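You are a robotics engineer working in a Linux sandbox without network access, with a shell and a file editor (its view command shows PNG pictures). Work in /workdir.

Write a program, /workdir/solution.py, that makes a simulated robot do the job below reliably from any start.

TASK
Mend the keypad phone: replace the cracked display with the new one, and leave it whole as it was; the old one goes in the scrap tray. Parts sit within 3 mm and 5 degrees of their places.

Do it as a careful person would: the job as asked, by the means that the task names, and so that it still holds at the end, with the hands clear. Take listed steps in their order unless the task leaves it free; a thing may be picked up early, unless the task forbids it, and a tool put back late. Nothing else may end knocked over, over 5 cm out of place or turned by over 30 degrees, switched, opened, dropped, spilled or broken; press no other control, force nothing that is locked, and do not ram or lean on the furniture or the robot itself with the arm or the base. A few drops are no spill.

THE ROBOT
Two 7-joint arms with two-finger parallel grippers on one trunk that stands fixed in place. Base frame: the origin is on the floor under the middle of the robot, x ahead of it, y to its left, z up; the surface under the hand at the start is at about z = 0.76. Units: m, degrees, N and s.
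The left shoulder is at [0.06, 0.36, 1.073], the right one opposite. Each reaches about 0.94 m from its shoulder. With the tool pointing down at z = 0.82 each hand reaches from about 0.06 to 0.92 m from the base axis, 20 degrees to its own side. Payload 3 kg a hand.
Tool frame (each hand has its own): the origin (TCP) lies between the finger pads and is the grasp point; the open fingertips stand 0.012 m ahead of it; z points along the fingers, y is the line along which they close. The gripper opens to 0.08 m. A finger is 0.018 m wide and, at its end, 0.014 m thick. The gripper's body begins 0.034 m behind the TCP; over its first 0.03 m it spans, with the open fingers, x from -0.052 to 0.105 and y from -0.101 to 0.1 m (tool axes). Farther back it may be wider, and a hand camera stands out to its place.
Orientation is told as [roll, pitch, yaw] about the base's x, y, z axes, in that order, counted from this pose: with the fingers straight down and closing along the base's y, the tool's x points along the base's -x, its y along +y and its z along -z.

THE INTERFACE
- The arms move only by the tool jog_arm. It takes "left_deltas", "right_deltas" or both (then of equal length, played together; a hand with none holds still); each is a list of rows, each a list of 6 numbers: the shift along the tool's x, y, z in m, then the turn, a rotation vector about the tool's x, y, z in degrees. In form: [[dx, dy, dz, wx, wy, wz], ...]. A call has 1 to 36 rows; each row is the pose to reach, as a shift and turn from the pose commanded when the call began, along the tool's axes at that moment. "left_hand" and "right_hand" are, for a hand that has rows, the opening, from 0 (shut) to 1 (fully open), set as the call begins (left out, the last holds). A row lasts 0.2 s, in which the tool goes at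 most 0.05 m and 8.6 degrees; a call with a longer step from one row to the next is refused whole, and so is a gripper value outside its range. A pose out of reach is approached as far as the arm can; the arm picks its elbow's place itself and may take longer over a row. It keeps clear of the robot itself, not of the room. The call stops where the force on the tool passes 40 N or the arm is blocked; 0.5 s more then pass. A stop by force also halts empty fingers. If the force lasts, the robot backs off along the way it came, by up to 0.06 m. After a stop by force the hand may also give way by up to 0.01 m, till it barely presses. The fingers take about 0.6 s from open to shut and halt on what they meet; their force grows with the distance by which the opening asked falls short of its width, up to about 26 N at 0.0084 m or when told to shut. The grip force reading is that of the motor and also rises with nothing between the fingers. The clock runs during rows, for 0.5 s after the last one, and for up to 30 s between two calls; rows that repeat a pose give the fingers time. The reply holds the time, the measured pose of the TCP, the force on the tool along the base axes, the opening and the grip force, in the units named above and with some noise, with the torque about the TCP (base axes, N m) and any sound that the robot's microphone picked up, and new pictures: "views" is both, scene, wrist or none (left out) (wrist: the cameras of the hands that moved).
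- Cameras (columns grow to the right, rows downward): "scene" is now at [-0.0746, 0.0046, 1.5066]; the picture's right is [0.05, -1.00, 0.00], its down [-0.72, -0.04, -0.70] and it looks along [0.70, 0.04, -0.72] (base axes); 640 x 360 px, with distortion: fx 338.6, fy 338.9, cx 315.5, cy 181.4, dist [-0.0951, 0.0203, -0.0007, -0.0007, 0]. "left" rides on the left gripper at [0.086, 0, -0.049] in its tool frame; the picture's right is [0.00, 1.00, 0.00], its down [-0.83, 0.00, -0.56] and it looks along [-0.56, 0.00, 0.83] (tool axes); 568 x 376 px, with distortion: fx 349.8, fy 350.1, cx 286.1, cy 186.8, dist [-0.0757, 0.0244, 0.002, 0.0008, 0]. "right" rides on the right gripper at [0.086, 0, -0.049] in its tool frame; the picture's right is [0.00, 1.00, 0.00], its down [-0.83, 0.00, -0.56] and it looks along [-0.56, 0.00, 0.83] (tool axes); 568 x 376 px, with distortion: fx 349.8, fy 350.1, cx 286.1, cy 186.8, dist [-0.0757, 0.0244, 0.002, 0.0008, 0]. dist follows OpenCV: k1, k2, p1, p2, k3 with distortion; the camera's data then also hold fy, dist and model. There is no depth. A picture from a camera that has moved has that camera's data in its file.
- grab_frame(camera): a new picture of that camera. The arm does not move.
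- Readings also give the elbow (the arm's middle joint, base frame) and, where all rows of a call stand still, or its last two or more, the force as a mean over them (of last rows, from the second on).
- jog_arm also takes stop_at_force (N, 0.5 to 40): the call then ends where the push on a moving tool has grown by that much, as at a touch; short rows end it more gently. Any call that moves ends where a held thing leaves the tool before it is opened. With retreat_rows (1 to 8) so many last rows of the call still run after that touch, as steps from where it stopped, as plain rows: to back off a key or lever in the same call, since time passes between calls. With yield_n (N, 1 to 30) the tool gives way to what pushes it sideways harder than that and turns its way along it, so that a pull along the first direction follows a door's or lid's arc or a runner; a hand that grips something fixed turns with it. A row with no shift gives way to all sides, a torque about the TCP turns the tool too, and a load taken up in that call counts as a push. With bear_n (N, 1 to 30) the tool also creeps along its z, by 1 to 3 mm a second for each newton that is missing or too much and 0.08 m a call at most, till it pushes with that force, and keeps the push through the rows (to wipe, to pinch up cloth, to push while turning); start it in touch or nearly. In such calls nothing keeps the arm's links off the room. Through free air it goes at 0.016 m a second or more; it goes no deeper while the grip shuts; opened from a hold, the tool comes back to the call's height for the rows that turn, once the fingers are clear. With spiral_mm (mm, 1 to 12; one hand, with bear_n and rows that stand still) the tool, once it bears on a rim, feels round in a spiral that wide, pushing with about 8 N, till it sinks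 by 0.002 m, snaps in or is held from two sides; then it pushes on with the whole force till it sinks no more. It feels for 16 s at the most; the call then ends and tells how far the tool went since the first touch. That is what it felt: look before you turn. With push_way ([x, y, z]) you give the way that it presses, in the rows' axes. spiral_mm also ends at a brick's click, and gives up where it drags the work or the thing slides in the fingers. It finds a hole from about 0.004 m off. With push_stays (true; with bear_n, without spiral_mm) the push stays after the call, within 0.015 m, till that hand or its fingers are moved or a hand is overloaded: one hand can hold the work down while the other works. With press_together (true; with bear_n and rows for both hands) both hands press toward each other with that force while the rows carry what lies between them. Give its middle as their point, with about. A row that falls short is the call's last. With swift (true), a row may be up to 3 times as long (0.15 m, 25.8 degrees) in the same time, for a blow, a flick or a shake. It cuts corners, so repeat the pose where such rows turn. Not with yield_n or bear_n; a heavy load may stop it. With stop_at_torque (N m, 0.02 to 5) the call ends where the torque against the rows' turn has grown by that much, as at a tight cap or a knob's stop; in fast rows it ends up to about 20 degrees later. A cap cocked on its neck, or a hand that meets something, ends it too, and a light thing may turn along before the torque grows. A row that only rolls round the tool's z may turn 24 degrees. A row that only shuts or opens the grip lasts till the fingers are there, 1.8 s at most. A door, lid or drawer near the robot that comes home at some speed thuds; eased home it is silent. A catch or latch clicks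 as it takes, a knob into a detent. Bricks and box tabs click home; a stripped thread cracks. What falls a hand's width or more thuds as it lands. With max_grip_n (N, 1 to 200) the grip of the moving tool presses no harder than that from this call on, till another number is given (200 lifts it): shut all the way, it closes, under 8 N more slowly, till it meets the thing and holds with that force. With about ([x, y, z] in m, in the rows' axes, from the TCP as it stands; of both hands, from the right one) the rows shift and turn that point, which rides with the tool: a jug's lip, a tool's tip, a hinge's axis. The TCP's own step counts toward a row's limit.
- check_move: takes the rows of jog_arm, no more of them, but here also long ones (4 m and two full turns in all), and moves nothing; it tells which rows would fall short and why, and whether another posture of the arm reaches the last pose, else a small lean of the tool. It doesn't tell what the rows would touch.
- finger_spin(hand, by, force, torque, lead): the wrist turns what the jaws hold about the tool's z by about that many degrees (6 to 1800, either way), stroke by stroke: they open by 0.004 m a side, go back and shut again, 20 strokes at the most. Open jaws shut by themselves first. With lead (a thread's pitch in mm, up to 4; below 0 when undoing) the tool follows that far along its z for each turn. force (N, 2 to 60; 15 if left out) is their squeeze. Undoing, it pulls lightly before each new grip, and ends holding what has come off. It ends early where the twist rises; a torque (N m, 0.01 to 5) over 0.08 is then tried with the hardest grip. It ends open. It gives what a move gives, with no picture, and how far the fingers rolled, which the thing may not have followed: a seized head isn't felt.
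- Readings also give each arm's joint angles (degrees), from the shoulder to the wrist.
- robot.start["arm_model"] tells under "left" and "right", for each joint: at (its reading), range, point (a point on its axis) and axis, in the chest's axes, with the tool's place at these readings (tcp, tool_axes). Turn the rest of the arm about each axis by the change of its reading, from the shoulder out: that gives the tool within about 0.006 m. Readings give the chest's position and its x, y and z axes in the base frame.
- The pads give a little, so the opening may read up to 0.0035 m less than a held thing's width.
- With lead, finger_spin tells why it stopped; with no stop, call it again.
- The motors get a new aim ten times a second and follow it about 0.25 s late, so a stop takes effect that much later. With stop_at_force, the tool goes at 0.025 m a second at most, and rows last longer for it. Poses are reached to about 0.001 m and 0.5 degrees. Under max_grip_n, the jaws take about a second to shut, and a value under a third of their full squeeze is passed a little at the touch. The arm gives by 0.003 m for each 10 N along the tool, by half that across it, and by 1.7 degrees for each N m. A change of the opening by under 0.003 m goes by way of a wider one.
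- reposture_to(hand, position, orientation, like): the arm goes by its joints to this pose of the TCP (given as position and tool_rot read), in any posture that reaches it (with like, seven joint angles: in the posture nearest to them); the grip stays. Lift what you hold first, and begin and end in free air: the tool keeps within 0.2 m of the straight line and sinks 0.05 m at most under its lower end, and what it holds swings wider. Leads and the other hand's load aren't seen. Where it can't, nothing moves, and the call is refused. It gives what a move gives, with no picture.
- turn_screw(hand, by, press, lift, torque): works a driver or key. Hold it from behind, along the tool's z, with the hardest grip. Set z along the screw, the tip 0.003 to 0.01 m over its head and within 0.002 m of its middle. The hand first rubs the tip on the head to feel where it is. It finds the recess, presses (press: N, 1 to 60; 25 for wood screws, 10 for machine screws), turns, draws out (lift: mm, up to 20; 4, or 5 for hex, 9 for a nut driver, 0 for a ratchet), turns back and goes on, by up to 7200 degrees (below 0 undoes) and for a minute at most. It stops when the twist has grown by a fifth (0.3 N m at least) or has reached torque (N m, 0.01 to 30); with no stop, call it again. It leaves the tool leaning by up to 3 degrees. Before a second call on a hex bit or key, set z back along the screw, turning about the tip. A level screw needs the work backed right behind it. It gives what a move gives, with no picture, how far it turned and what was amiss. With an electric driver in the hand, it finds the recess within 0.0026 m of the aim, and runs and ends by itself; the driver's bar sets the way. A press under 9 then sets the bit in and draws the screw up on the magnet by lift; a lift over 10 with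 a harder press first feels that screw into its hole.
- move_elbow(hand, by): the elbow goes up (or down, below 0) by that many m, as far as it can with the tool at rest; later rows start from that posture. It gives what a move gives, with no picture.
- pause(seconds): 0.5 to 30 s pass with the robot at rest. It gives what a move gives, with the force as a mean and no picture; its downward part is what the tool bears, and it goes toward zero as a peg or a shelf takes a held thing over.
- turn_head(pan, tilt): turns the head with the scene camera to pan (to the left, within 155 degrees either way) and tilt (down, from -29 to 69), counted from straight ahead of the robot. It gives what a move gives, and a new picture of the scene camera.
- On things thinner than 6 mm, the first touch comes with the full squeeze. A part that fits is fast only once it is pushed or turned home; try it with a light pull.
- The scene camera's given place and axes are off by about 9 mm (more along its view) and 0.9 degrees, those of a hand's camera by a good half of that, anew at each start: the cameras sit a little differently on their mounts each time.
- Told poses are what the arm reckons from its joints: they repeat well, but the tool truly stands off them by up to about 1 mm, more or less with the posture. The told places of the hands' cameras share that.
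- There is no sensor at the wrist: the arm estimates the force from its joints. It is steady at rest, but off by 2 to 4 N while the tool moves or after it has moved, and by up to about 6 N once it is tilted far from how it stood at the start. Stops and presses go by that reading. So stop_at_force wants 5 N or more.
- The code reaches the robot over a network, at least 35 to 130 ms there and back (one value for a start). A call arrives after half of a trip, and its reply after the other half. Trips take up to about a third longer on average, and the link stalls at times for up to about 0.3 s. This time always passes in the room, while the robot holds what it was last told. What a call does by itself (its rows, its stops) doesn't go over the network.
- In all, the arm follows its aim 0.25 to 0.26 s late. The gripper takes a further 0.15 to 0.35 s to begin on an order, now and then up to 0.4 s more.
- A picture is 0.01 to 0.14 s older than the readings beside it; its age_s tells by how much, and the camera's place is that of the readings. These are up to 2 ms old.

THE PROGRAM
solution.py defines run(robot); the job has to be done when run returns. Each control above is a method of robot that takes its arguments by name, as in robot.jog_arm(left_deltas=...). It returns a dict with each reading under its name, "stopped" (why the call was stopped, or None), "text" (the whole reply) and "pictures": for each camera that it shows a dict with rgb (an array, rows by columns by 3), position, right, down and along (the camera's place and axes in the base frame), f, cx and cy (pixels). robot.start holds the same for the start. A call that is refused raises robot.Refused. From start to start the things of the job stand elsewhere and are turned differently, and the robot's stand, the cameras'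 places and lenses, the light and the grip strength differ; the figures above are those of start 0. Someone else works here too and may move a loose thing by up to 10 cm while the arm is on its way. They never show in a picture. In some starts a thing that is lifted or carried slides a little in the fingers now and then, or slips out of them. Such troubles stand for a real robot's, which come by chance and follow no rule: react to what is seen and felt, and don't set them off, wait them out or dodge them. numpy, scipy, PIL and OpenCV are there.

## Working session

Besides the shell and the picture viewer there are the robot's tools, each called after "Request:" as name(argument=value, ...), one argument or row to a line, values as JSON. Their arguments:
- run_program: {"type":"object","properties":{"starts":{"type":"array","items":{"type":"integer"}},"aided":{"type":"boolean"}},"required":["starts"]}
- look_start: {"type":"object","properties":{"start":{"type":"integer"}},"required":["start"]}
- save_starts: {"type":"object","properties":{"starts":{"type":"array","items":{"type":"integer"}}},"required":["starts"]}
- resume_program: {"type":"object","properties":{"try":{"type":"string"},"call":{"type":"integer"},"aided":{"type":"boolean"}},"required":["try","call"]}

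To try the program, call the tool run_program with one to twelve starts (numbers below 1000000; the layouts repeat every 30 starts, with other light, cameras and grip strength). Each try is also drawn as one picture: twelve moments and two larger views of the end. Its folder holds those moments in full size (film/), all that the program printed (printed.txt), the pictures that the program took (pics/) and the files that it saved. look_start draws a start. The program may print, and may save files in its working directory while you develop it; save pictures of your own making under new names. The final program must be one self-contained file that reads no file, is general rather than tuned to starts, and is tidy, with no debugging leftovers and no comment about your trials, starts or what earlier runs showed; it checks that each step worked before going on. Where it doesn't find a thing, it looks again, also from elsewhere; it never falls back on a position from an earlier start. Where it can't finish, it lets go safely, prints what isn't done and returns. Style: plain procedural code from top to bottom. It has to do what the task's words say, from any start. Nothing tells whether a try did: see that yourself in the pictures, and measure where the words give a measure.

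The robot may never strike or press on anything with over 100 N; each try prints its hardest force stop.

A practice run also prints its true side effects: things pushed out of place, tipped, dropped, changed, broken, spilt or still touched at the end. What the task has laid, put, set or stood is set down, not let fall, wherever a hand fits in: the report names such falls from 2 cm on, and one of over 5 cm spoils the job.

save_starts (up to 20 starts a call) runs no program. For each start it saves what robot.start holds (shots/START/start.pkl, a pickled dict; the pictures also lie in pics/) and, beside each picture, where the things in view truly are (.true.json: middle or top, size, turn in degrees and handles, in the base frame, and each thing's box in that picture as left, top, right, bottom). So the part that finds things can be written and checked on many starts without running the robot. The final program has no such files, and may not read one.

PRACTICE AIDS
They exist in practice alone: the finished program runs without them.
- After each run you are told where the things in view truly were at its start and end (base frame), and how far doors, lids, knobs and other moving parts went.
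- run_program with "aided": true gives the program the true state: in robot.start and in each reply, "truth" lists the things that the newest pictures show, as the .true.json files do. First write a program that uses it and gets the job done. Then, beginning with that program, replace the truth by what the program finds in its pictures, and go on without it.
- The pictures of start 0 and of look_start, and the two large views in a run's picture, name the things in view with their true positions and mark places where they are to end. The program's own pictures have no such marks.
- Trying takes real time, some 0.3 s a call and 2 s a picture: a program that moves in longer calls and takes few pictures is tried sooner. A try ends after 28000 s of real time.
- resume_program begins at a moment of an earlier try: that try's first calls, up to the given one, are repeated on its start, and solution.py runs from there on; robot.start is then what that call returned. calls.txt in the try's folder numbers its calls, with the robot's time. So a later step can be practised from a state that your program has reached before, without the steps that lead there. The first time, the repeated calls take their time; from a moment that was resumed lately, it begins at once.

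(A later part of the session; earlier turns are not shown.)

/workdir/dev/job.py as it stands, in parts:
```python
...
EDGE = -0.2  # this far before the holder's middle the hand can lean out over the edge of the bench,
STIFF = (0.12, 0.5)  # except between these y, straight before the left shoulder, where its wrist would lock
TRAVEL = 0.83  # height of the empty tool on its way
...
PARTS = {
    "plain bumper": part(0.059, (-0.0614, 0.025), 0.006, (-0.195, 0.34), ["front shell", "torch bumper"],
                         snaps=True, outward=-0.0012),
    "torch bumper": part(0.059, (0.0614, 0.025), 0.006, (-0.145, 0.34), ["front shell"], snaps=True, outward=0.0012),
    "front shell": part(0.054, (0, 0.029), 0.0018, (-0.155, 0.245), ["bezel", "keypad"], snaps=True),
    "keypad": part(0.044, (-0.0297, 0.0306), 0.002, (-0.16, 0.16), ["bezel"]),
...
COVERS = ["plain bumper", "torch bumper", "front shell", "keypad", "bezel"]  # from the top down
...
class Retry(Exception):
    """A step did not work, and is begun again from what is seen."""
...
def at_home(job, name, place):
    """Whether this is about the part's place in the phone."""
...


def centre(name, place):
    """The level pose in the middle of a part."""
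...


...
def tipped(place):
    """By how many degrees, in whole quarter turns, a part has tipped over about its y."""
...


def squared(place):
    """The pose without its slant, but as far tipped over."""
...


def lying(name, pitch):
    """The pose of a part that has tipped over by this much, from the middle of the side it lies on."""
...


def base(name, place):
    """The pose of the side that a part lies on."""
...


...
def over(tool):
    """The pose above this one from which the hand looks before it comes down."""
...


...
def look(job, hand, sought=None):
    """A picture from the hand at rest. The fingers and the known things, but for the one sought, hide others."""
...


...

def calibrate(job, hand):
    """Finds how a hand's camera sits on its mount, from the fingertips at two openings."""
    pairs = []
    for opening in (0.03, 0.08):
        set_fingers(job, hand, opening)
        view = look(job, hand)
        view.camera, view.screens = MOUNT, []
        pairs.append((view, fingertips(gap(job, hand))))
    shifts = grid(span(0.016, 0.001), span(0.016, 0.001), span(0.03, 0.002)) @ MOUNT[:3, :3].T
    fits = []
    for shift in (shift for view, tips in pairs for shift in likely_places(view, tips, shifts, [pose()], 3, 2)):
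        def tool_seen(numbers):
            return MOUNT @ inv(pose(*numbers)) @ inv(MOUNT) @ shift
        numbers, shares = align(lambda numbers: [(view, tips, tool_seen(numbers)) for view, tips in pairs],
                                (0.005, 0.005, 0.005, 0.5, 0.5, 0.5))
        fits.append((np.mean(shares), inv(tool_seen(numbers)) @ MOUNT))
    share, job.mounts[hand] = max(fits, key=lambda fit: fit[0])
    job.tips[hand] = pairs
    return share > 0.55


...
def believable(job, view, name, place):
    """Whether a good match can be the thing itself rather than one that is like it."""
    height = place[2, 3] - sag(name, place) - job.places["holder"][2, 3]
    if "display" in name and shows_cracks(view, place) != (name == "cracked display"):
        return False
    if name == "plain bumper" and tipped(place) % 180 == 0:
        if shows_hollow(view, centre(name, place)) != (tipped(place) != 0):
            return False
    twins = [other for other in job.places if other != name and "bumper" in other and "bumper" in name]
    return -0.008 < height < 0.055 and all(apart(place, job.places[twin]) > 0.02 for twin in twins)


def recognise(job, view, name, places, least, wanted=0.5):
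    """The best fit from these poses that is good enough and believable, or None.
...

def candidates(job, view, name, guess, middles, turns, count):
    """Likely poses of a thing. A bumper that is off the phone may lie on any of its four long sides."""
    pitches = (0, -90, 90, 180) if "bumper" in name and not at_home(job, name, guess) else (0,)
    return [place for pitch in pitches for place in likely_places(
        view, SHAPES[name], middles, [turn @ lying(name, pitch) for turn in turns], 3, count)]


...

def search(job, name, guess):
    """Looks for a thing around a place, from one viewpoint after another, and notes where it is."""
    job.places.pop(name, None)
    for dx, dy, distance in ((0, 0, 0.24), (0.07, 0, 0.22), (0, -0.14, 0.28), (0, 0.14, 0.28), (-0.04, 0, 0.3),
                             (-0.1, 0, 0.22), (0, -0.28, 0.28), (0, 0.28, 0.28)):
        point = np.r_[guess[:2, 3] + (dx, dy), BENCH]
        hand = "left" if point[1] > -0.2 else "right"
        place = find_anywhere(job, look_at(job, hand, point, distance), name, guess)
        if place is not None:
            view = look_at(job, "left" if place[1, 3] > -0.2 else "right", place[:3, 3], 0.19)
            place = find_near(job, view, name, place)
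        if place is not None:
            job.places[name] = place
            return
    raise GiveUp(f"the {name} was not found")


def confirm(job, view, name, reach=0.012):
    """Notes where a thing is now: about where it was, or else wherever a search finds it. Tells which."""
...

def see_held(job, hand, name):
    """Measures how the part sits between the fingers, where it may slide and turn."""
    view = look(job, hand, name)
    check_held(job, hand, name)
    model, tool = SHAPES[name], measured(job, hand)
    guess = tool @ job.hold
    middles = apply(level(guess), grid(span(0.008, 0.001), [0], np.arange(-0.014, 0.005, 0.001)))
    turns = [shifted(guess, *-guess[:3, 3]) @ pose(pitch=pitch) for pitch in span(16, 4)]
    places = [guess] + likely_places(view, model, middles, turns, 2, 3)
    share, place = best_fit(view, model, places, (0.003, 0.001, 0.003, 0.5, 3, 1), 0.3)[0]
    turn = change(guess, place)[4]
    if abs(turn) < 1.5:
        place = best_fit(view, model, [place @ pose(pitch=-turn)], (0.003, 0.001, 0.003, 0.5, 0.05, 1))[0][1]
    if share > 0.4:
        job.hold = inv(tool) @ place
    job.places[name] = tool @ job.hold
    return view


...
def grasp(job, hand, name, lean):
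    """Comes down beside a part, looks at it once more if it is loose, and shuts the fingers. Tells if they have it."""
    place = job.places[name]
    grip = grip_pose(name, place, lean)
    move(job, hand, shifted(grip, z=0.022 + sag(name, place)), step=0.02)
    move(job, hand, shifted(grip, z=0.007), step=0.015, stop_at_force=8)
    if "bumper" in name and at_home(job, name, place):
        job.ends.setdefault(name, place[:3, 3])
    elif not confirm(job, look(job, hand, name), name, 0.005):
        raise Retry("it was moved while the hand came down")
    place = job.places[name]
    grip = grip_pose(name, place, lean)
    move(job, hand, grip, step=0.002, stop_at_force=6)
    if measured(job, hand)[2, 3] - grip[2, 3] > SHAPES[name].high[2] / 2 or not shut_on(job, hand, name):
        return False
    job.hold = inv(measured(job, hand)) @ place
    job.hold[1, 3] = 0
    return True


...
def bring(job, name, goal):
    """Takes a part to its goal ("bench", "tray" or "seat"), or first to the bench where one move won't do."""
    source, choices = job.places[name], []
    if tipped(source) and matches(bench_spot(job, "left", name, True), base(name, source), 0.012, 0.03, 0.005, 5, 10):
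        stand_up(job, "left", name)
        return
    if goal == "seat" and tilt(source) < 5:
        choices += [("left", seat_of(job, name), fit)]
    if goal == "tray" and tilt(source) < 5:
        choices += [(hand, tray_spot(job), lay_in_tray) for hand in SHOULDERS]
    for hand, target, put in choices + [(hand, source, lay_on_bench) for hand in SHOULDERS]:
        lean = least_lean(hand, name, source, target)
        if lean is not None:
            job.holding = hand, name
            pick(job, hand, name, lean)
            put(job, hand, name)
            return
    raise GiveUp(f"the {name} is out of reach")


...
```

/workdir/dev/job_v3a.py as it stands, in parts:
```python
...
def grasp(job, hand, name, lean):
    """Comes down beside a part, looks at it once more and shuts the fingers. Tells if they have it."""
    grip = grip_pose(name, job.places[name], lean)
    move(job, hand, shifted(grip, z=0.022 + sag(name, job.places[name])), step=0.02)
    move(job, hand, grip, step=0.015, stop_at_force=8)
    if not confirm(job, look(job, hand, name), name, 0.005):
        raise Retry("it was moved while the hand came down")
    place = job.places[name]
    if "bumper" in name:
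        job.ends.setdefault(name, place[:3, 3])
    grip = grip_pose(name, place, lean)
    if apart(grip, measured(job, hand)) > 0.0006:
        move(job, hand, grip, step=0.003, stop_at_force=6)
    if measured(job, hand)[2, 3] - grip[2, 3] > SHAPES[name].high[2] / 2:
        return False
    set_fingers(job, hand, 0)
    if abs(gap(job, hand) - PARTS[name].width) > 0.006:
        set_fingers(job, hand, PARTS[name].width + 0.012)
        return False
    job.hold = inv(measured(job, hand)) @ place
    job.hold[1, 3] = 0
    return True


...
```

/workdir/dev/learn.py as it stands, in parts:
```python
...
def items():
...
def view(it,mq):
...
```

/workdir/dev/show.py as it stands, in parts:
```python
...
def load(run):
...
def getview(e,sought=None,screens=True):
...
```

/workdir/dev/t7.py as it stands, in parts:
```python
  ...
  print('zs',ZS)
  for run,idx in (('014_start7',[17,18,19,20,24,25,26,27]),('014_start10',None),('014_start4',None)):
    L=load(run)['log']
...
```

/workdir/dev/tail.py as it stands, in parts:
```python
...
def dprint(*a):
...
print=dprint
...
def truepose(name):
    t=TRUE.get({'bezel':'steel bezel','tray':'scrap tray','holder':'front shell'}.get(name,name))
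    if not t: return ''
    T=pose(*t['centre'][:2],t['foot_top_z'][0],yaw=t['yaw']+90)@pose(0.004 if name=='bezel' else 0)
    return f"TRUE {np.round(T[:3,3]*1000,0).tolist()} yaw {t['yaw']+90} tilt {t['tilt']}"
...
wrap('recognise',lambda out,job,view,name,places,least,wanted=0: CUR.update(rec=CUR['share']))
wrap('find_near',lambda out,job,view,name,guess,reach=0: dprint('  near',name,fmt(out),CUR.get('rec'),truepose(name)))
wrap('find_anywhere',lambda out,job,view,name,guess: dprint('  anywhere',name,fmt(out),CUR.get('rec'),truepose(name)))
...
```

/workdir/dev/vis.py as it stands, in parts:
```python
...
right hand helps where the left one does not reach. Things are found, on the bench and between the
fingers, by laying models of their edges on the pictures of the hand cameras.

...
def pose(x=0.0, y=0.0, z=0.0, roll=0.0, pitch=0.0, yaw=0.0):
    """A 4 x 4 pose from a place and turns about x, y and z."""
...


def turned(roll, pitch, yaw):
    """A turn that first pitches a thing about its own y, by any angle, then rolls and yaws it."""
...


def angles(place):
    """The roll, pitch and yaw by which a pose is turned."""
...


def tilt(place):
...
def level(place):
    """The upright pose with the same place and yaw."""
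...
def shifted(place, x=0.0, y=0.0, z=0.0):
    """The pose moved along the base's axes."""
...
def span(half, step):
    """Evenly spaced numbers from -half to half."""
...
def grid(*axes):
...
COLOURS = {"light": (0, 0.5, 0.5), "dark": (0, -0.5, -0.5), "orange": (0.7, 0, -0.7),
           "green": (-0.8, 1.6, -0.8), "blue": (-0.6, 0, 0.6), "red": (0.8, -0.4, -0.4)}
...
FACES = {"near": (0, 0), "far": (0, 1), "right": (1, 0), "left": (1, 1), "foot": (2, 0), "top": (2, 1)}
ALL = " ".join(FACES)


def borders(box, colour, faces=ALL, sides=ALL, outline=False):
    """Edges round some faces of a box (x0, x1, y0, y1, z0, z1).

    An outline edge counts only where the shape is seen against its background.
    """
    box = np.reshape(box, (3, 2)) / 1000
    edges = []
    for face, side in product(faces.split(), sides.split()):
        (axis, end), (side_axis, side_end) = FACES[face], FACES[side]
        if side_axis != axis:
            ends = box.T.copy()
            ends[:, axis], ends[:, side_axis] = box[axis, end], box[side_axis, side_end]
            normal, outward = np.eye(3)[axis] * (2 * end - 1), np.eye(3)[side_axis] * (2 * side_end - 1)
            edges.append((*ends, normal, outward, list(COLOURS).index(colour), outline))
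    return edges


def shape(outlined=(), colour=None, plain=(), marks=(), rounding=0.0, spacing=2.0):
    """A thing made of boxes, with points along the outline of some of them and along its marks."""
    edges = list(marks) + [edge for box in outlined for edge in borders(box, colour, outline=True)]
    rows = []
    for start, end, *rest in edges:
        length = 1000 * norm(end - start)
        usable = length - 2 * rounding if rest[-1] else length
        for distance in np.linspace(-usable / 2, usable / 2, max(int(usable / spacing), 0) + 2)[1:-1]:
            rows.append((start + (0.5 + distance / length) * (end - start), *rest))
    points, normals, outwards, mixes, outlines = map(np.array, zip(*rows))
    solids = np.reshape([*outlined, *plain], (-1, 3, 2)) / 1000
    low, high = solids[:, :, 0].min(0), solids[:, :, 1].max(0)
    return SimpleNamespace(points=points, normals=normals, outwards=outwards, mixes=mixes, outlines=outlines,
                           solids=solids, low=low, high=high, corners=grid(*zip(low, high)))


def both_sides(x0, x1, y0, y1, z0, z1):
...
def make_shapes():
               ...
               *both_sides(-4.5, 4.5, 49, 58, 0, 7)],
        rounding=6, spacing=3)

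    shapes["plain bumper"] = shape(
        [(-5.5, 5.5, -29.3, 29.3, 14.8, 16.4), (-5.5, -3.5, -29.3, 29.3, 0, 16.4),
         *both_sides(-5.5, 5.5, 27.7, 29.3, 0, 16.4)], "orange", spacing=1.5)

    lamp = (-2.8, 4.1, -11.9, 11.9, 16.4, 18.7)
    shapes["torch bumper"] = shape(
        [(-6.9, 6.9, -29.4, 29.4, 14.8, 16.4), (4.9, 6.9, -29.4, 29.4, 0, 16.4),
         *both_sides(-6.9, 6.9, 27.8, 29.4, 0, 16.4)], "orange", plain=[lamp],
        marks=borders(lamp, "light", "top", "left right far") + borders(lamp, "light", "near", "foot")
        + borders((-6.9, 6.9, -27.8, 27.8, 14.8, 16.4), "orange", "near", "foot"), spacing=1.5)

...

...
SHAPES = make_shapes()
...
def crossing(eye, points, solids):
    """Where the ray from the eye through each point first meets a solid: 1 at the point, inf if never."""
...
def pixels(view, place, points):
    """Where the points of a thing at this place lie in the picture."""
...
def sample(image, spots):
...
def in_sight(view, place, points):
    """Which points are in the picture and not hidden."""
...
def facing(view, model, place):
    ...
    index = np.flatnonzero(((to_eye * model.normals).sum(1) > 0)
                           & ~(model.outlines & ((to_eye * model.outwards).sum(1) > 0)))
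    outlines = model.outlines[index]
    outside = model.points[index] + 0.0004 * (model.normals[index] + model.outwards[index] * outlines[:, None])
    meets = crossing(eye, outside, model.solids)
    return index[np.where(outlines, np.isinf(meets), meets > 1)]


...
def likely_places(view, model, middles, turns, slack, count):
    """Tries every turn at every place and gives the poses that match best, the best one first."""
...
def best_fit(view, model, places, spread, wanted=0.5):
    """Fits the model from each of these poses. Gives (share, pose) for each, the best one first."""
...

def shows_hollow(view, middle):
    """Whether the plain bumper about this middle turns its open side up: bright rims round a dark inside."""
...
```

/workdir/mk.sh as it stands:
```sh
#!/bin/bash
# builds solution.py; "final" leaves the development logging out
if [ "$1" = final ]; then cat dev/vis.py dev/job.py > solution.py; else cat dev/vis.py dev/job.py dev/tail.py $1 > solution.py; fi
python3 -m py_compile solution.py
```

View /workdir/m1.png

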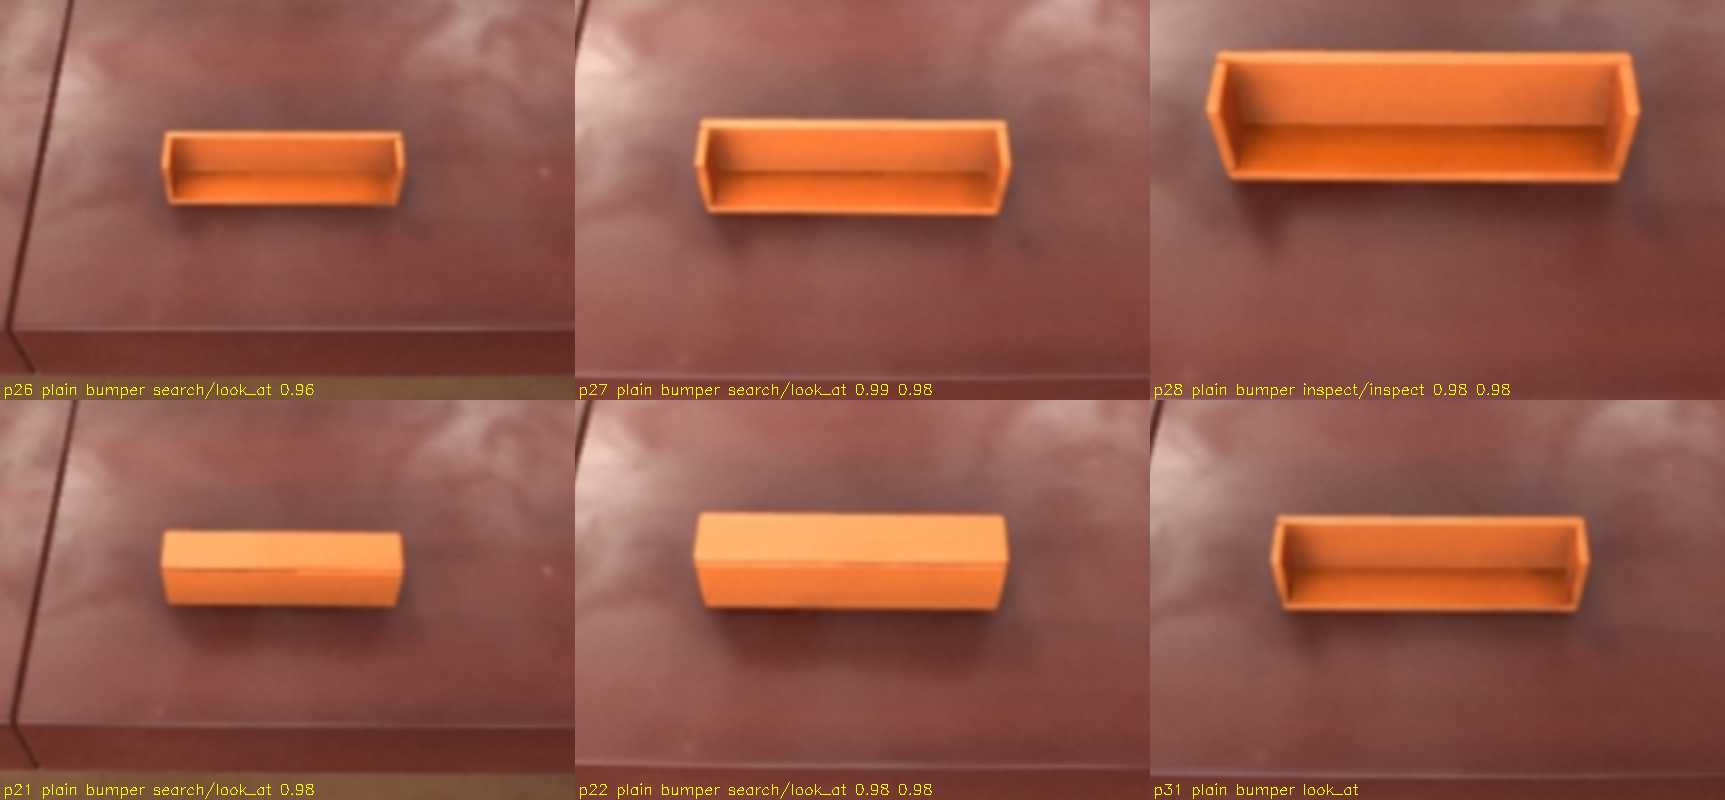

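```bash
cd /workdir/dev; python3 show.py 016_start6 22 23 24 25 26 27 29 30 31 sc=2.3 cols=3 crop=160,100,410,250; sed -n 69,84p ../runs/016_start6/moves.txt | cut -c1-150
```

```text
68 t120.7 stand_up/search/look_at left [0.4411, 0.5037, 0.9095] [-0.1, -0.1, 0.0] F[-0.5, 0.2, -0.2] gap 0.08  
69 t128.9 stand_up/search/look_at/travel left [0.478, 0.5039, 0.8752] [-0.1, -0.1, 0.0] F[-0.7, -0.2, 0.6] gap 0.08  
70 t129.9 stand_up/search/look_at left [0.4777, 0.5035, 0.8753] [-0.1, -0.1, 0.1] F[-0.6, -0.4, 0.4] gap 0.08  
71 t132.1 inspect/inspect/travel left [0.4897, 0.5037, 0.8301] [-0.2, 0.0, -1.0] F[-0.7, -0.1, -0.1] gap 0.0711  
72 t133.1 inspect/inspect left [0.4896, 0.5037, 0.8301] [-0.2, 0.0, -1.0] F[-0.7, 0.0, -0.3] gap 0.0711  
73 t134.7 stand_up/travel left [0.4898, 0.5029, 0.8367] [0.3, 0.1, -0.5] F[-1.3, -0.1, 0.0] gap 0.0711  
74 t136.3 stand_up left [0.4985, 0.5037, 0.7922] [0.0, 25.1, -0.4] F[0.0, 0.3, -0.4] gap 0.0711  
75 t138.3 stand_up left [0.4986, 0.5038, 0.7782] [0.0, 25.0, -0.4] F[0.5, -0.6, -0.2] gap 0.0711  
76 t139.3 stand_up left [0.4986, 0.5038, 0.777] [0.0, 25.0, -0.4] F[0.4, -0.4, -0.7] gap 0.0711  
77 t141.3 stand_up/shut_on/set_fingers left [0.4986, 0.5038, 0.777] [0.0, 25.0, -0.4] F[0.3, -0.3, -0.6] gap 0.0582  
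78 t144.9 stand_up left [0.4805, 0.5036, 0.7916] [0.1, -59.8, -0.6] F[-0.4, 0.4, 1.8] gap 0.0582  
79 t147.0 stand_up left [0.4801, 0.5036, 0.7796] [0.0, -59.8, -0.6] F[-0.7, 1.3, 0.9] gap 0.0582 TOUCH 
80 t148.2 stand_up/set_fingers left [0.4806, 0.5037, 0.7797] [0.0, -59.8, -0.6] F[-0.5, 1.6, 0.9] gap 0.0683  
81 t151.4 stand_up left [0.49, 0.5033, 0.8372] [0.2, 0.4, -0.3] F[-0.5, 0.3, -0.5] gap 0.0683  
82 t153.0 stand_up/search/look_at/travel left [0.441, 0.5039, 0.9093] [0.4, 0.0, 0.2] F[0.6, -0.6, -0.7] gap 0.08  
83 t154.0 stand_up/search/look_at left [0.4413, 0.5037, 0.9093] [0.4, 0.1, 0.1] F[0.4, -0.5, -0.9] gap 0.08  
```

View /workdir/m1.png

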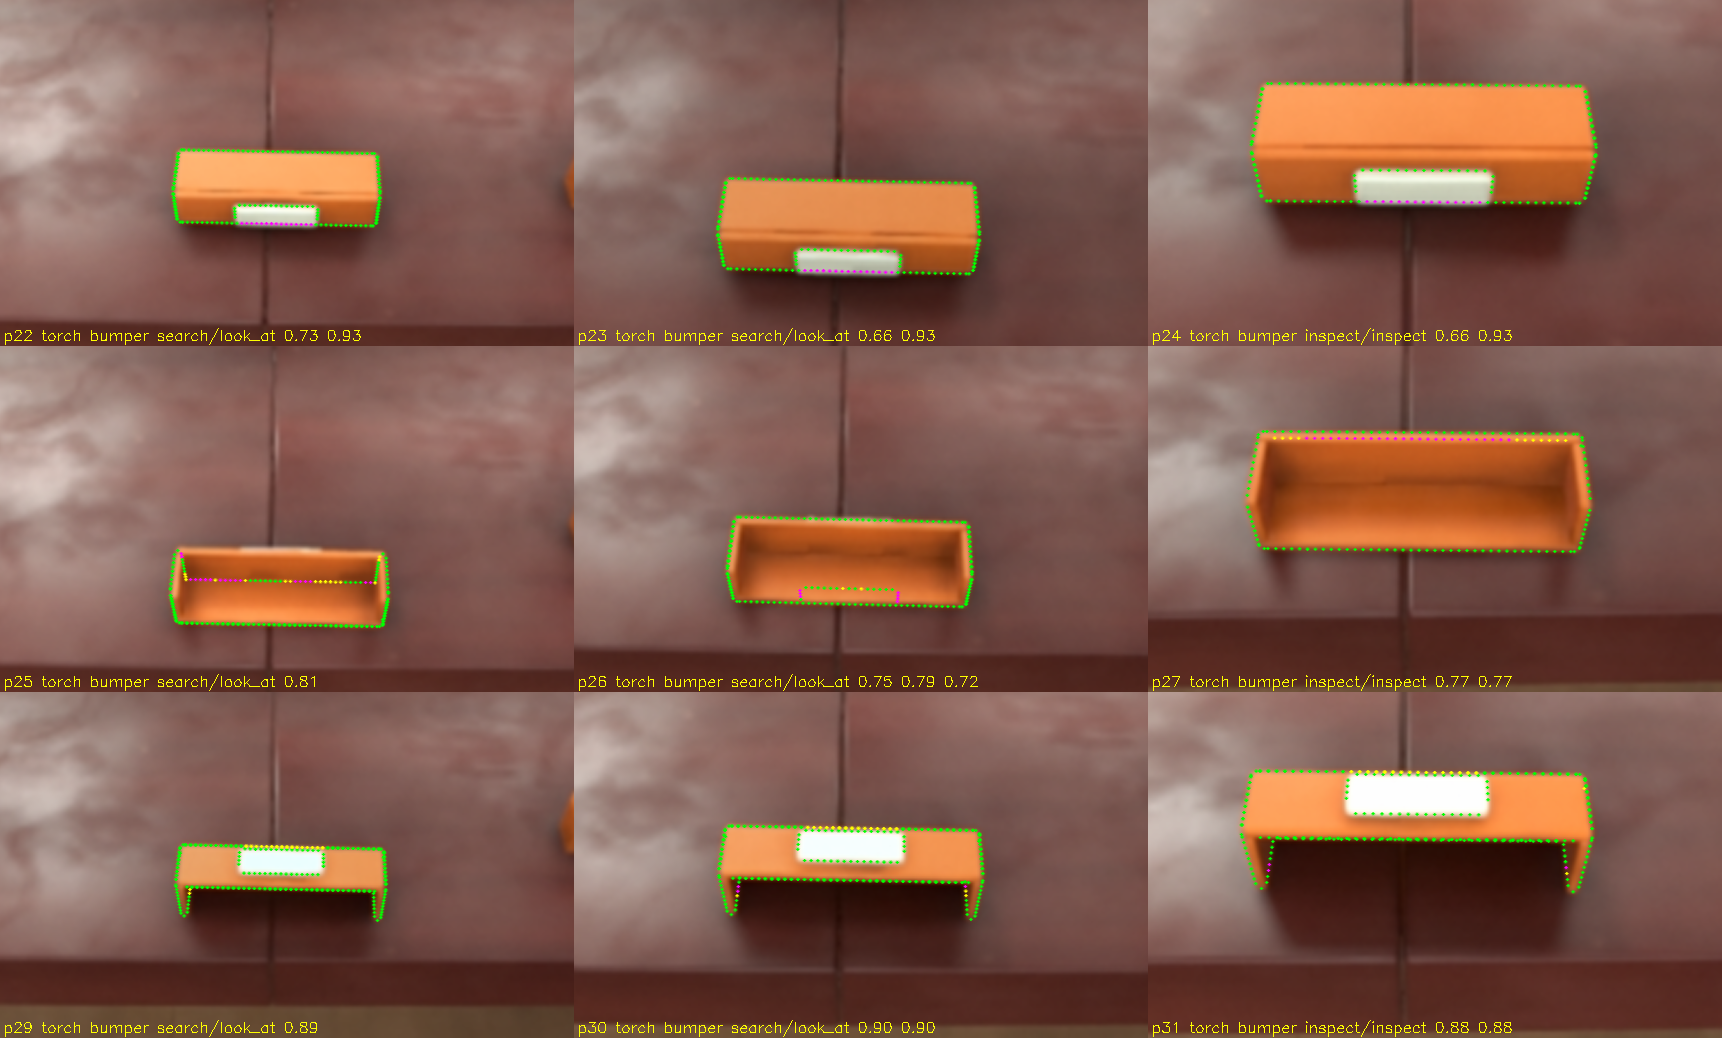

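```bash
cd /workdir/dev; python3 - <<'EOF'
v=open('vis.py').read(); j=open('job.py').read()
def rep(s,a,b):
    assert s.count(a)==1,(s.count(a),a)
    return s.replace(a,b)
v=rep(v,'''ALL = " ".join(FACES)


def borders(box, colour, faces=ALL, sides=ALL, outline=False):
    """Edges round some faces of a box (x0, x1, y0, y1, z0, z1).

    An outline edge counts only where the shape is seen against its background.
    """
''','''ALL = " ".join(FACES)
# An edge counts wherever it shows, only where the face beyond it is turned away, or only against the background.
MARK, BRINK, OUTLINE = range(3)


def borders(box, colour, faces=ALL, sides=ALL, kind=MARK):
    """Edges round some faces of a box (x0, x1, y0, y1, z0, z1)."""
''')
v=rep(v,"list(COLOURS).index(colour), outline))","list(COLOURS).index(colour), kind))")
v=rep(v,"borders(box, colour, outline=True)]","borders(box, colour, kind=OUTLINE)]")
v=rep(v,"usable = length - 2 * rounding if rest[-1] else length","usable = length - 2 * rounding if rest[-1] == OUTLINE else length")
v=rep(v,"points, normals, outwards, mixes, outlines = map","points, normals, outwards, mixes, kinds = map")
v=rep(v,"mixes=mixes, outlines=outlines,","mixes=mixes, kinds=kinds,")
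v=rep(v,'''        marks=borders(lamp, "light", "top", "left right far") + borders(lamp, "light", "near", "foot")
        + borders((-6.9, 6.9, -27.8, 27.8, 14.8, 16.4), "orange", "near", "foot"), spacing=1.5)''',
'''        marks=borders(lamp, "light", "top", "left right far", BRINK) + borders(lamp, "light", "near far", "foot")
        + borders((-6.9, 6.9, -27.8, 27.8, 14.8, 16.4), "orange", "near", "foot", BRINK), spacing=1.5)''')
v=rep(v,'''                           & ~(model.outlines & ((to_eye * model.outwards).sum(1) > 0)))
    outlines = model.outlines[index]
    outside = model.points[index] + 0.0004 * (model.normals[index] + model.outwards[index] * outlines[:, None])
    meets = crossing(eye, outside, model.solids)
    return index[np.where(outlines, np.isinf(meets), meets > 1)]''','''                           & ((model.kinds == MARK) | ((to_eye * model.outwards).sum(1) <= 0)))
    kinds = model.kinds[index]
    outside = model.points[index] + 0.0004 * (model.normals[index] + model.outwards[index] * (kinds != MARK)[:, None])
    meets = crossing(eye, outside, model.solids)
    return index[np.where(kinds == OUTLINE, np.isinf(meets), meets > 1)]''')
v=v[:v.index('def shows_hollow')]+'''def shows_hollow(view, model, place):
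    """Whether the upper side of the bumper at this place has bright rims round a dark inside."""
    face = (0, 0, 0.0082) + np.round(place[2, :3]) * (model.high[0], 0, 0.0082)
    rims, inside = (sample(view.image[..., 1], pixels(view, place, face + grid([0], (-y, y), [0]))[None]).mean()
                    for y in (0.0283, 0.0255))
    return inside < 0.8 * rims
'''
j=rep(j,'''    if name == "plain bumper" and tipped(place) % 180 == 0:
        if shows_hollow(view, centre(name, place)) != (tipped(place) != 0):
            return False
''','''    if "bumper" in name and tilt(base(name, place)) < 15:
        open_side_up = abs(tipped(place)) == 180 or tipped(place) * PARTS[name].outward > 0
        if shows_hollow(view, SHAPES[name], place) != open_side_up:
            return False
''')
j=rep(j,"0.012, 0.03, 0.005, 5, 10)","0.012, 0.03, 0.005, 15, 10)")
j=rep(j,"STIFF = (0.12, 0.5) ","STIFF = (0.15, 0.48) ")
open('vis.py','w').write(v); open('job.py','w').write(j)
EOF
cat > t8.py <<'EOF'
from show import *
import glob,os,collections
def ratio(view,model,place):
    face = (0, 0, 0.0082) + np.round(place[2, :3]) * (model.high[0], 0, 0.0082)
    rims, inside = (sample(view.image[..., 1], pixels(view, place, face + grid([0], (-y, y), [0]))[None]).mean() for y in (0.0283, 0.0255))
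    return inside/rims
R=collections.defaultdict(list)
for d in sorted(glob.glob('/workdir/runs/01[3456]_*')):
    b=os.path.basename(d); L=load(b)['log']
    for i,e in enumerate(L):
      for name in ('plain bumper','torch bumper'):
        tr=[t for t in e['reply'].get('truth',[]) if t['name']==name]
        if not tr or tr[0]['tilt'] not in(0,90,180) or 'scene' in e['reply']['pictures'] or e['stack'][-1] in('calibrate','see_held'): continue
        if not any(n==name for n,s,T in e['fits']): continue
        if b=='014_start7' and i>36: continue
        v,tool,h=getview(e,name); m=SHAPES[name]
        B=pose(*tr[0]['centre'][:2],tr[0]['foot_top_z'][0],yaw=tr[0]['yaw']+90)
        p=tr[0]['tilt']
        if p==90: p=(-90 if b=='014_start7' or i<21 else 90) if name=='plain bumper' else (90 if 25<=i<=28 else -90)
        home=B[2,3]>0.78
        sh={}
        for q in ((0,) if home else (0,-90,90,180)):
            pl=likely_places(v,m,B[:3,3]+grid(span(0.012,0.001),span(0.004,0.001),span(0.004,0.002)),[level(shifted(B,*-B[:3,3]))@lying(name,q)],3,3)
            s,T=best_fit(v,m,pl,(0.004,0.004,0.006,0.05,0.05,5),0.2)[0]; sh[q]=(s,ratio(v,m,T))
        ok=lambda q:(sh[q][1]<0.8)==(q==180 or q*PARTS[name].outward>0)
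        R[name,p,home,e['stack'][-1] in('grasp','pick')].append((sh[p][0],sh[p][1],max([sh[q][0] for q in sh if q!=p and ok(q)],default=0)))
for k,a in sorted(R.items()):
    a=np.array(a); print(k,len(a),'share',np.round([a[:,0].min(),np.median(a[:,0])],2),'ratio',np.round([a[:,1].min(),a[:,1].max()],2),'best wrong',a[:,2].max().round(2),'margin',(a[:,0]-a[:,2]).min().round(2))
EOF
python3 t8.py
```

```text
Traceback (most recent call last):
  File "/workdir/dev/t8.py", line 13, in <module>
    if not tr or tr[0]['tilt'] not in(0,90,180) or 'scene' in e['reply']['pictures'] or e['stack'][-1] in('calibrate','see_held'): continue
                                                                                        ~~~~~~~~~~^^^^
IndexError: list index out of range
```

```bash
cd /workdir/dev; sed -i "s/or 'scene' in e\['reply'\]\['pictures'\] or/or 'scene' in e['reply']['pictures'] or not e['stack'] or/" t8.py; python3 t8.py
```

```text
('plain bumper', -90, np.False_, False) 12 share [0.97 0.98] ratio [0.45 0.64] best wrong 0.76 margin 0.22
('plain bumper', -90, np.False_, True) 3 share [0.83 0.83] ratio [0.54 0.59] best wrong 0.95 margin -0.12
('plain bumper', 0, np.False_, False) 17 share [0.97 0.98] ratio [0.99 1.05] best wrong 0.69 margin 0.3
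('plain bumper', 0, np.False_, True) 13 share [0.97 0.98] ratio [0.99 1.03] best wrong 0.64 margin 0.35
('plain bumper', 0, np.True_, False) 18 share [0.95 0.97] ratio [0.99 1.03] best wrong 0.0 margin 0.95
('plain bumper', 0, np.True_, True) 17 share [0.96 0.97] ratio [0.99 1.05] best wrong 0.0 margin 0.96
('plain bumper', 90, np.False_, False) 3 share [0.97 0.97] ratio [1.01 1.09] best wrong 0.59 margin 0.39
('plain bumper', 180, np.False_, False) 3 share [0.95 0.98] ratio [0.49 0.55] best wrong 0.69 margin 0.26
('torch bumper', -90, np.False_, False) 12 share [0.62 0.67] ratio [0.99 1.05] best wrong 0.47 margin 0.23
('torch bumper', 0, np.False_, False) 21 share [0.83 0.88] ratio [0.99 1.05] best wrong 0.47 margin 0.42
('torch bumper', 0, np.False_, True) 13 share [0.59 0.91] ratio [0.99 1.04] best wrong 0.33 margin 0.38
('torch bumper', 0, np.True_, False) 21 share [0.82 0.85] ratio [1.   1.03] best wrong 0.0 margin 0.82
('torch bumper', 0, np.True_, True) 17 share [0.32 0.95] ratio [0.99 1.03] best wrong 0.0 margin 0.32
('torch bumper', 90, np.False_, False) 8 share [0.95 0.97] ratio [0.35 0.41] best wrong 0.82 margin 0.15
```

```bash
cd /workdir/dev; cat > t9.py <<'EOF'
from show import *
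L=load('016_start6')['log']
print([t for t in L[21]['reply']['truth'] if 'bumper' in t['name']])
def mk(x0,x1,h,w):
    lamp = (x0,x1,-w,w,16.4,h)
    return shape([(-6.9, 6.9, -29.4, 29.4, 14.8, 16.4), (4.9, 6.9, -29.4, 29.4, 0, 16.4),
         *both_sides(-6.9, 6.9, 27.8, 29.4, 0, 16.4)], "orange", plain=[lamp],
        marks=borders(lamp, "light", "top", "left right far", BRINK) + borders(lamp, "light", "near far", "foot")
        + borders((-6.9, 6.9, -27.8, 27.8, 14.8, 16.4), "orange", "near", "foot", BRINK), spacing=1.5)
cases=[]
for run in ('016_start6','016_start4'):
    L=load(run)['log']
    for i,p in ((18,0),(19,0),(20,0),(21,0),(30,0),(31,0),(23,-90),(24,-90),(33,-90),(34,-90)):
        e=L[i]; v,tool,h=getview(e,'torch bumper'); T=squared([T for n,s,T in e['fits'] if n=='torch bumper'][-1]); cases.append((p,v,T))
for x0,x1,h,w in ((-2.8,4.1,18.7,11.9),(-2.8,2.8,18.7,11.9),(-2.8,2.8,19.5,11.9),(-2.8,3,20,11.9),(-3,3,19.4,12),(-3,3.3,19.4,12),(-3,3,20.4,11.8),(-3,2.5,20.4,11.8)):
    m=mk(x0,x1,h,w)
    print((x0,x1,h,w),[round(float(best_fit(v,m,[T],(0.004,0.004,0.006,0.05,0.05,5),0.2)[0][0]),2) for p,v,T in cases])
EOF
python3 t9.py
```

```text
[{'name': 'torch bumper', 'centre': [0.49, 0.504, 0.77], 'size': [0.059, 0.014, 0.02], 'yaw': -90.0, 'tilt': 0, 'foot_top_z': [0.76, 0.779]}, {'name': 'plain bumper', 'centre': [0.495, 0.384, 0.768], 'size': [0.059, 0.011, 0.017], 'yaw': -90.0, 'tilt': 0, 'foot_top_z': [0.76, 0.777]}]
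(-2.8, 4.1, 18.7, 11.9) [0.84, 0.97, 0.95, 0.9, 0.9, 0.88, 0.7, 0.63, 0.67, 0.65, 0.85, 0.95, 0.95, 0.86, 0.86, 0.86, 0.62, 0.62, 0.67, 0.65]
(-2.8, 2.8, 18.7, 11.9) [0.64, 0.7, 0.69, 0.71, 0.72, 0.68, 0.92, 0.93, 0.88, 0.94, 0.65, 0.68, 0.68, 0.68, 0.69, 0.66, 0.83, 0.93, 0.89, 0.93]
(-2.8, 2.8, 19.5, 11.9) [0.76, 0.96, 0.98, 0.85, 0.8, 0.78, 0.96, 0.93, 0.93, 0.94, 0.81, 0.89, 0.91, 0.73, 0.72, 0.73, 0.87, 0.92, 0.93, 0.93]
(-2.8, 3, 20, 11.9) [0.83, 0.74, 0.77, 0.89, 0.89, 0.89, 0.93, 0.96, 0.88, 0.95, 0.78, 0.85, 0.87, 0.87, 0.82, 0.85, 0.84, 0.92, 0.89, 0.94]
(-3, 3, 19.4, 12) [0.8, 0.92, 0.94, 0.89, 0.83, 0.84, 0.93, 0.92, 0.89, 0.9, 0.84, 0.81, 0.83, 0.8, 0.78, 0.81, 0.85, 0.87, 0.9, 0.89]
(-3, 3.3, 19.4, 12) [0.84, 0.88, 0.92, 0.93, 0.89, 0.91, 0.88, 0.84, 0.83, 0.82, 0.84, 0.79, 0.82, 0.87, 0.84, 0.87, 0.77, 0.78, 0.83, 0.82]
(-3, 3, 20.4, 11.8) [0.73, 0.7, 0.72, 0.84, 0.92, 0.89, 0.93, 0.96, 0.89, 0.95, 0.79, 0.76, 0.78, 0.91, 0.92, 0.89, 0.85, 0.92, 0.9, 0.93]
(-3, 2.5, 20.4, 11.8) [0.84, 0.71, 0.72, 0.93, 0.89, 0.92, 0.97, 0.96, 0.96, 0.97, 0.77, 0.77, 0.79, 0.91, 0.83, 0.89, 0.95, 0.96, 0.96, 0.94]
```

```bash
cd /workdir/dev; cat > t9.py <<'EOF'
from show import *
import glob,os
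def mk(x0,x1,h,w,xf=None):
    lamp = (x0,x1,-w,w,16.4,h)
    return shape([(-6.9, 6.9, -29.4, 29.4, 14.8, 16.4), (4.9, 6.9, -29.4, 29.4, 0, 16.4),
         *both_sides(-6.9, 6.9, 27.8, 29.4, 0, 16.4)], "orange", plain=[lamp],
        marks=borders(lamp, "light", "top", "left right far", BRINK) + borders(lamp, "light", "near", "foot")+ borders((x0,xf or x1,-w,w,16.4,h), "light", "far", "foot")
        + borders((-6.9, 6.9, -27.8, 27.8, 14.8, 16.4), "orange", "near", "foot", BRINK), spacing=1.5)
pairs={'torch bumper':[],'plain bumper':[]}
for d in sorted(glob.glob('/workdir/runs/01[346]_*')):
    L=load(os.path.basename(d))['log']
    for name in pairs:
        es=[e for e in L if e['name']==name and e['fits']]
        hov=[e for e in es if e['stack'][-1] in('inspect','pick') and 'see_held' not in e['stack']][0]; held=[e for e in es if e['stack'][-1]=='see_held'][0]
        pairs[name].append([(getview(e,name)[0],level(e['fits'][-1][2])) for e in (hov,held)])
def ev(m,name):
    out=[]
    for pr in pairs[name]:
        f=[best_fit(v,m,[T],(0.004,0.004,0.006,0.05,0.05,5),0.2)[0] for v,T in pr]
        out.append(np.r_[f[0][0],f[1][0],(f[1][1]-f[0][1])[:3,3]*1000])
    out=np.array(out); return f"share min {out[:,:2].min(0).round(2)} mean {out[:,:2].mean(0).round(2)} held-hover {out[:,2:].mean(0).round(2)} sd {out[:,2:].std(0).round(2)}"
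print('plain',ev(SHAPES['plain bumper'],'plain bumper'))
for a in ((-2.8,4.1,18.7,11.9),(-2.8,3.5,19.2,11.9),(-2.8,3.2,19.4,11.9),(-2.8,3.7,19.0,11.9),(-3,3.7,19.2,11.9),(-2.8,4.4,18.7,11.9)):
    print(a,ev(mk(*a),'torch bumper'))
cases=[]
for run in ('016_start6','016_start4'):
    L=load(run)['log']
    for i,p in ((22,-90),(23,-90),(24,-90),(33,-90),(34,-90)):
        e=L[i]; v,tool,h=getview(e,'torch bumper'); T=squared([T for n,s,T in e['fits'] if n=='torch bumper'][-1]); cases.append((p,v,T))
for a in ((-2.8,4.1,18.7,11.9,2.6),(-2.8,4.1,18.7,11.9,2.2),(-2.8,3.2,19.4,11.9)):
    m=mk(*a); print(a,[round(float(best_fit(v,m,[T],(0.004,0.004,0.006,0.05,0.05,5),0.2)[0][0]),2) for p,v,T in cases])
EOF
python3 t9.py
```

```text
plain share min [0.96 0.95] mean [0.97 0.97] held-hover [ 0.11 -0.14 22.74] sd [0.25 0.27 0.48]
(-2.8, 4.1, 18.7, 11.9) share min [0.82 0.68] mean [0.85 0.92] held-hover [ 0.4  -0.12 22.17] sd [0.28 0.34 0.34]
(-2.8, 3.5, 19.2, 11.9) share min [0.82 0.67] mean [0.85 0.92] held-hover [ 0.42 -0.12 22.14] sd [0.3  0.34 0.32]
(-2.8, 3.2, 19.4, 11.9) share min [0.81 0.67] mean [0.84 0.9 ] held-hover [ 0.41 -0.12 22.14] sd [0.3  0.34 0.32]
(-2.8, 3.7, 19.0, 11.9) share min [0.82 0.67] mean [0.85 0.93] held-hover [ 0.41 -0.12 22.15] sd [0.3  0.34 0.32]
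(-3, 3.7, 19.2, 11.9) share min [0.84 0.59] mean [0.87 0.86] held-hover [ 0.45 -0.12 22.16] sd [0.28 0.34 0.32]
(-2.8, 4.4, 18.7, 11.9) share min [0.82 0.68] mean [0.85 0.93] held-hover [ 0.48 -0.12 22.14] sd [0.28 0.34 0.33]
(-2.8, 4.1, 18.7, 11.9, 2.6) [0.92, 0.92, 0.92, 0.92, 0.91, 0.93, 0.92, 0.92, 0.92, 0.92]
(-2.8, 4.1, 18.7, 11.9, 2.2) [0.92, 0.92, 0.92, 0.92, 0.91, 0.93, 0.92, 0.92, 0.92, 0.92]
(-2.8, 3.2, 19.4, 11.9) [0.89, 0.86, 0.87, 0.81, 0.87, 0.91, 0.79, 0.82, 0.87, 0.86]
```

```bash
cd /workdir/dev; python3 - <<'EOF'
v=open('vis.py').read(); j=open('job.py').read(); t=open('tail.py').read()
def rep(s,a,b):
    assert s.count(a)==1,(s.count(a),a)
    return s.replace(a,b)
v=rep(v,'borders(lamp, "light", "near far", "foot")','borders(lamp, "light", "near", "foot")')
a=j.index('def candidates('); b=j.index('def search(')
j=j[:a]+'''def sides(job, name, guess):
    """The pitches at which a thing may lie flat: a bumper that is off the phone may have tipped over."""
    return (0, -90, 90, 180) if "bumper" in name and not at_home(job, name, guess) else (0,)


def candidates(view, name, middles, turns, pitches, count):
    return [place for pitch in pitches for place in likely_places(
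        view, SHAPES[name], middles, [turn @ lying(name, pitch) for turn in turns], 3, count)]


def find_near(job, view, name, guess, reach=0.012, pitches=None):
    """The pose of a thing that should be about at the guessed one, or None. A slight slant is taken for none."""
    under = base(name, guess)
    middles = under[:3, 3] + grid(span(reach, 0.001), span(reach, 0.001), span(0.004, 0.002))
    turns = [pose(yaw=yaw) @ shifted(under, *-under[:3, 3]) for yaw in span(8, 4)]
    places = [guess] + candidates(view, name, middles, turns, pitches or sides(job, name, guess), 3)
    place = recognise(job, view, name, places, 0.5, 0.2)
    if place is not None and tilt(base(name, place)) < (5 if "bumper" in name else 2):
        place = best_fit(view, SHAPES[name], [squared(place)], (0.002, 0.002, 0.002, 0.05, 0.05, 2))[0][1]
    return place


def find_anywhere(job, view, name, guess):
    """The pose of a thing that lies flat anywhere in the picture, or aslant near the guessed place, or None."""
    middle, yaw = np.r_[guess[:2, 3], job.places["holder"][2, 3]], angles(guess)[2]
    middles = middle + grid(span(0.26, 0.003), span(0.3, 0.003), [0.004, 0.03][:1 if name == "tray" else 2])
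    middles = middles[in_sight(SimpleNamespace(**{**vars(view), "screens": []}), pose(), middles)]
    turns = [pose(yaw=yaw + turn) for turn in span(90 if name == "tray" else 60, 7.5)]
    place = recognise(job, view, name, candidates(view, name, middles, turns, sides(job, name, guess), 8), 0.66)
    if place is None and name != "tray":
        middles = middle + grid(span(0.075, 0.003), span(0.075, 0.003), (0.01, 0.028))
        turns = [turned(roll, pitch, yaw + turn) for roll, pitch, turn in grid(span(36, 18), span(36, 18), span(30, 10))]
        place = recognise(job, view, name, candidates(view, name, middles, turns, sides(job, name, guess), 12), 0.62)
    return place


'''+j[b:]
j=rep(j,'''    if "bumper" in name and at_home(job, name, place):
        job.ends.setdefault(name, place[:3, 3])
    elif not confirm(job, look(job, hand, name), name, 0.005):
        raise Retry("it was moved while the hand came down")
    place = job.places[name]
''','''    closer = find_near(job, look(job, hand, name), name, place, 0.005, [tipped(place)])
    fast = PARTS[name].snaps and at_home(job, name, place)
    if closer is not None:
        job.places[name] = place = closer
    elif not fast:
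        search(job, name, place)
        raise Retry("it was moved while the hand came down")
    if fast and "bumper" in name:
        job.ends.setdefault(name, place[:3, 3])
''')
j=rep(j,'looks at it once more if it is loose, and shuts','looks at it once more and shuts')
t=rep(t,"guess,reach=0: dprint('  near'","guess,reach=0,pitches=0: dprint('  near'")
open('vis.py','w').write(v); open('job.py','w').write(j); open('tail.py','w').write(t)
EOF
cat > x2.py <<'EOF'
SEED=1; DROP_N=3
DROP_FROM=[(n,w) for n in COVERS for w in ('in','out')]+[('cracked display','out'),('new display','in')]
EOF
cat drop.py x2.py > x3.py; cd ..; ./mk.sh dev/x3.py
```

```text
(no output)
```

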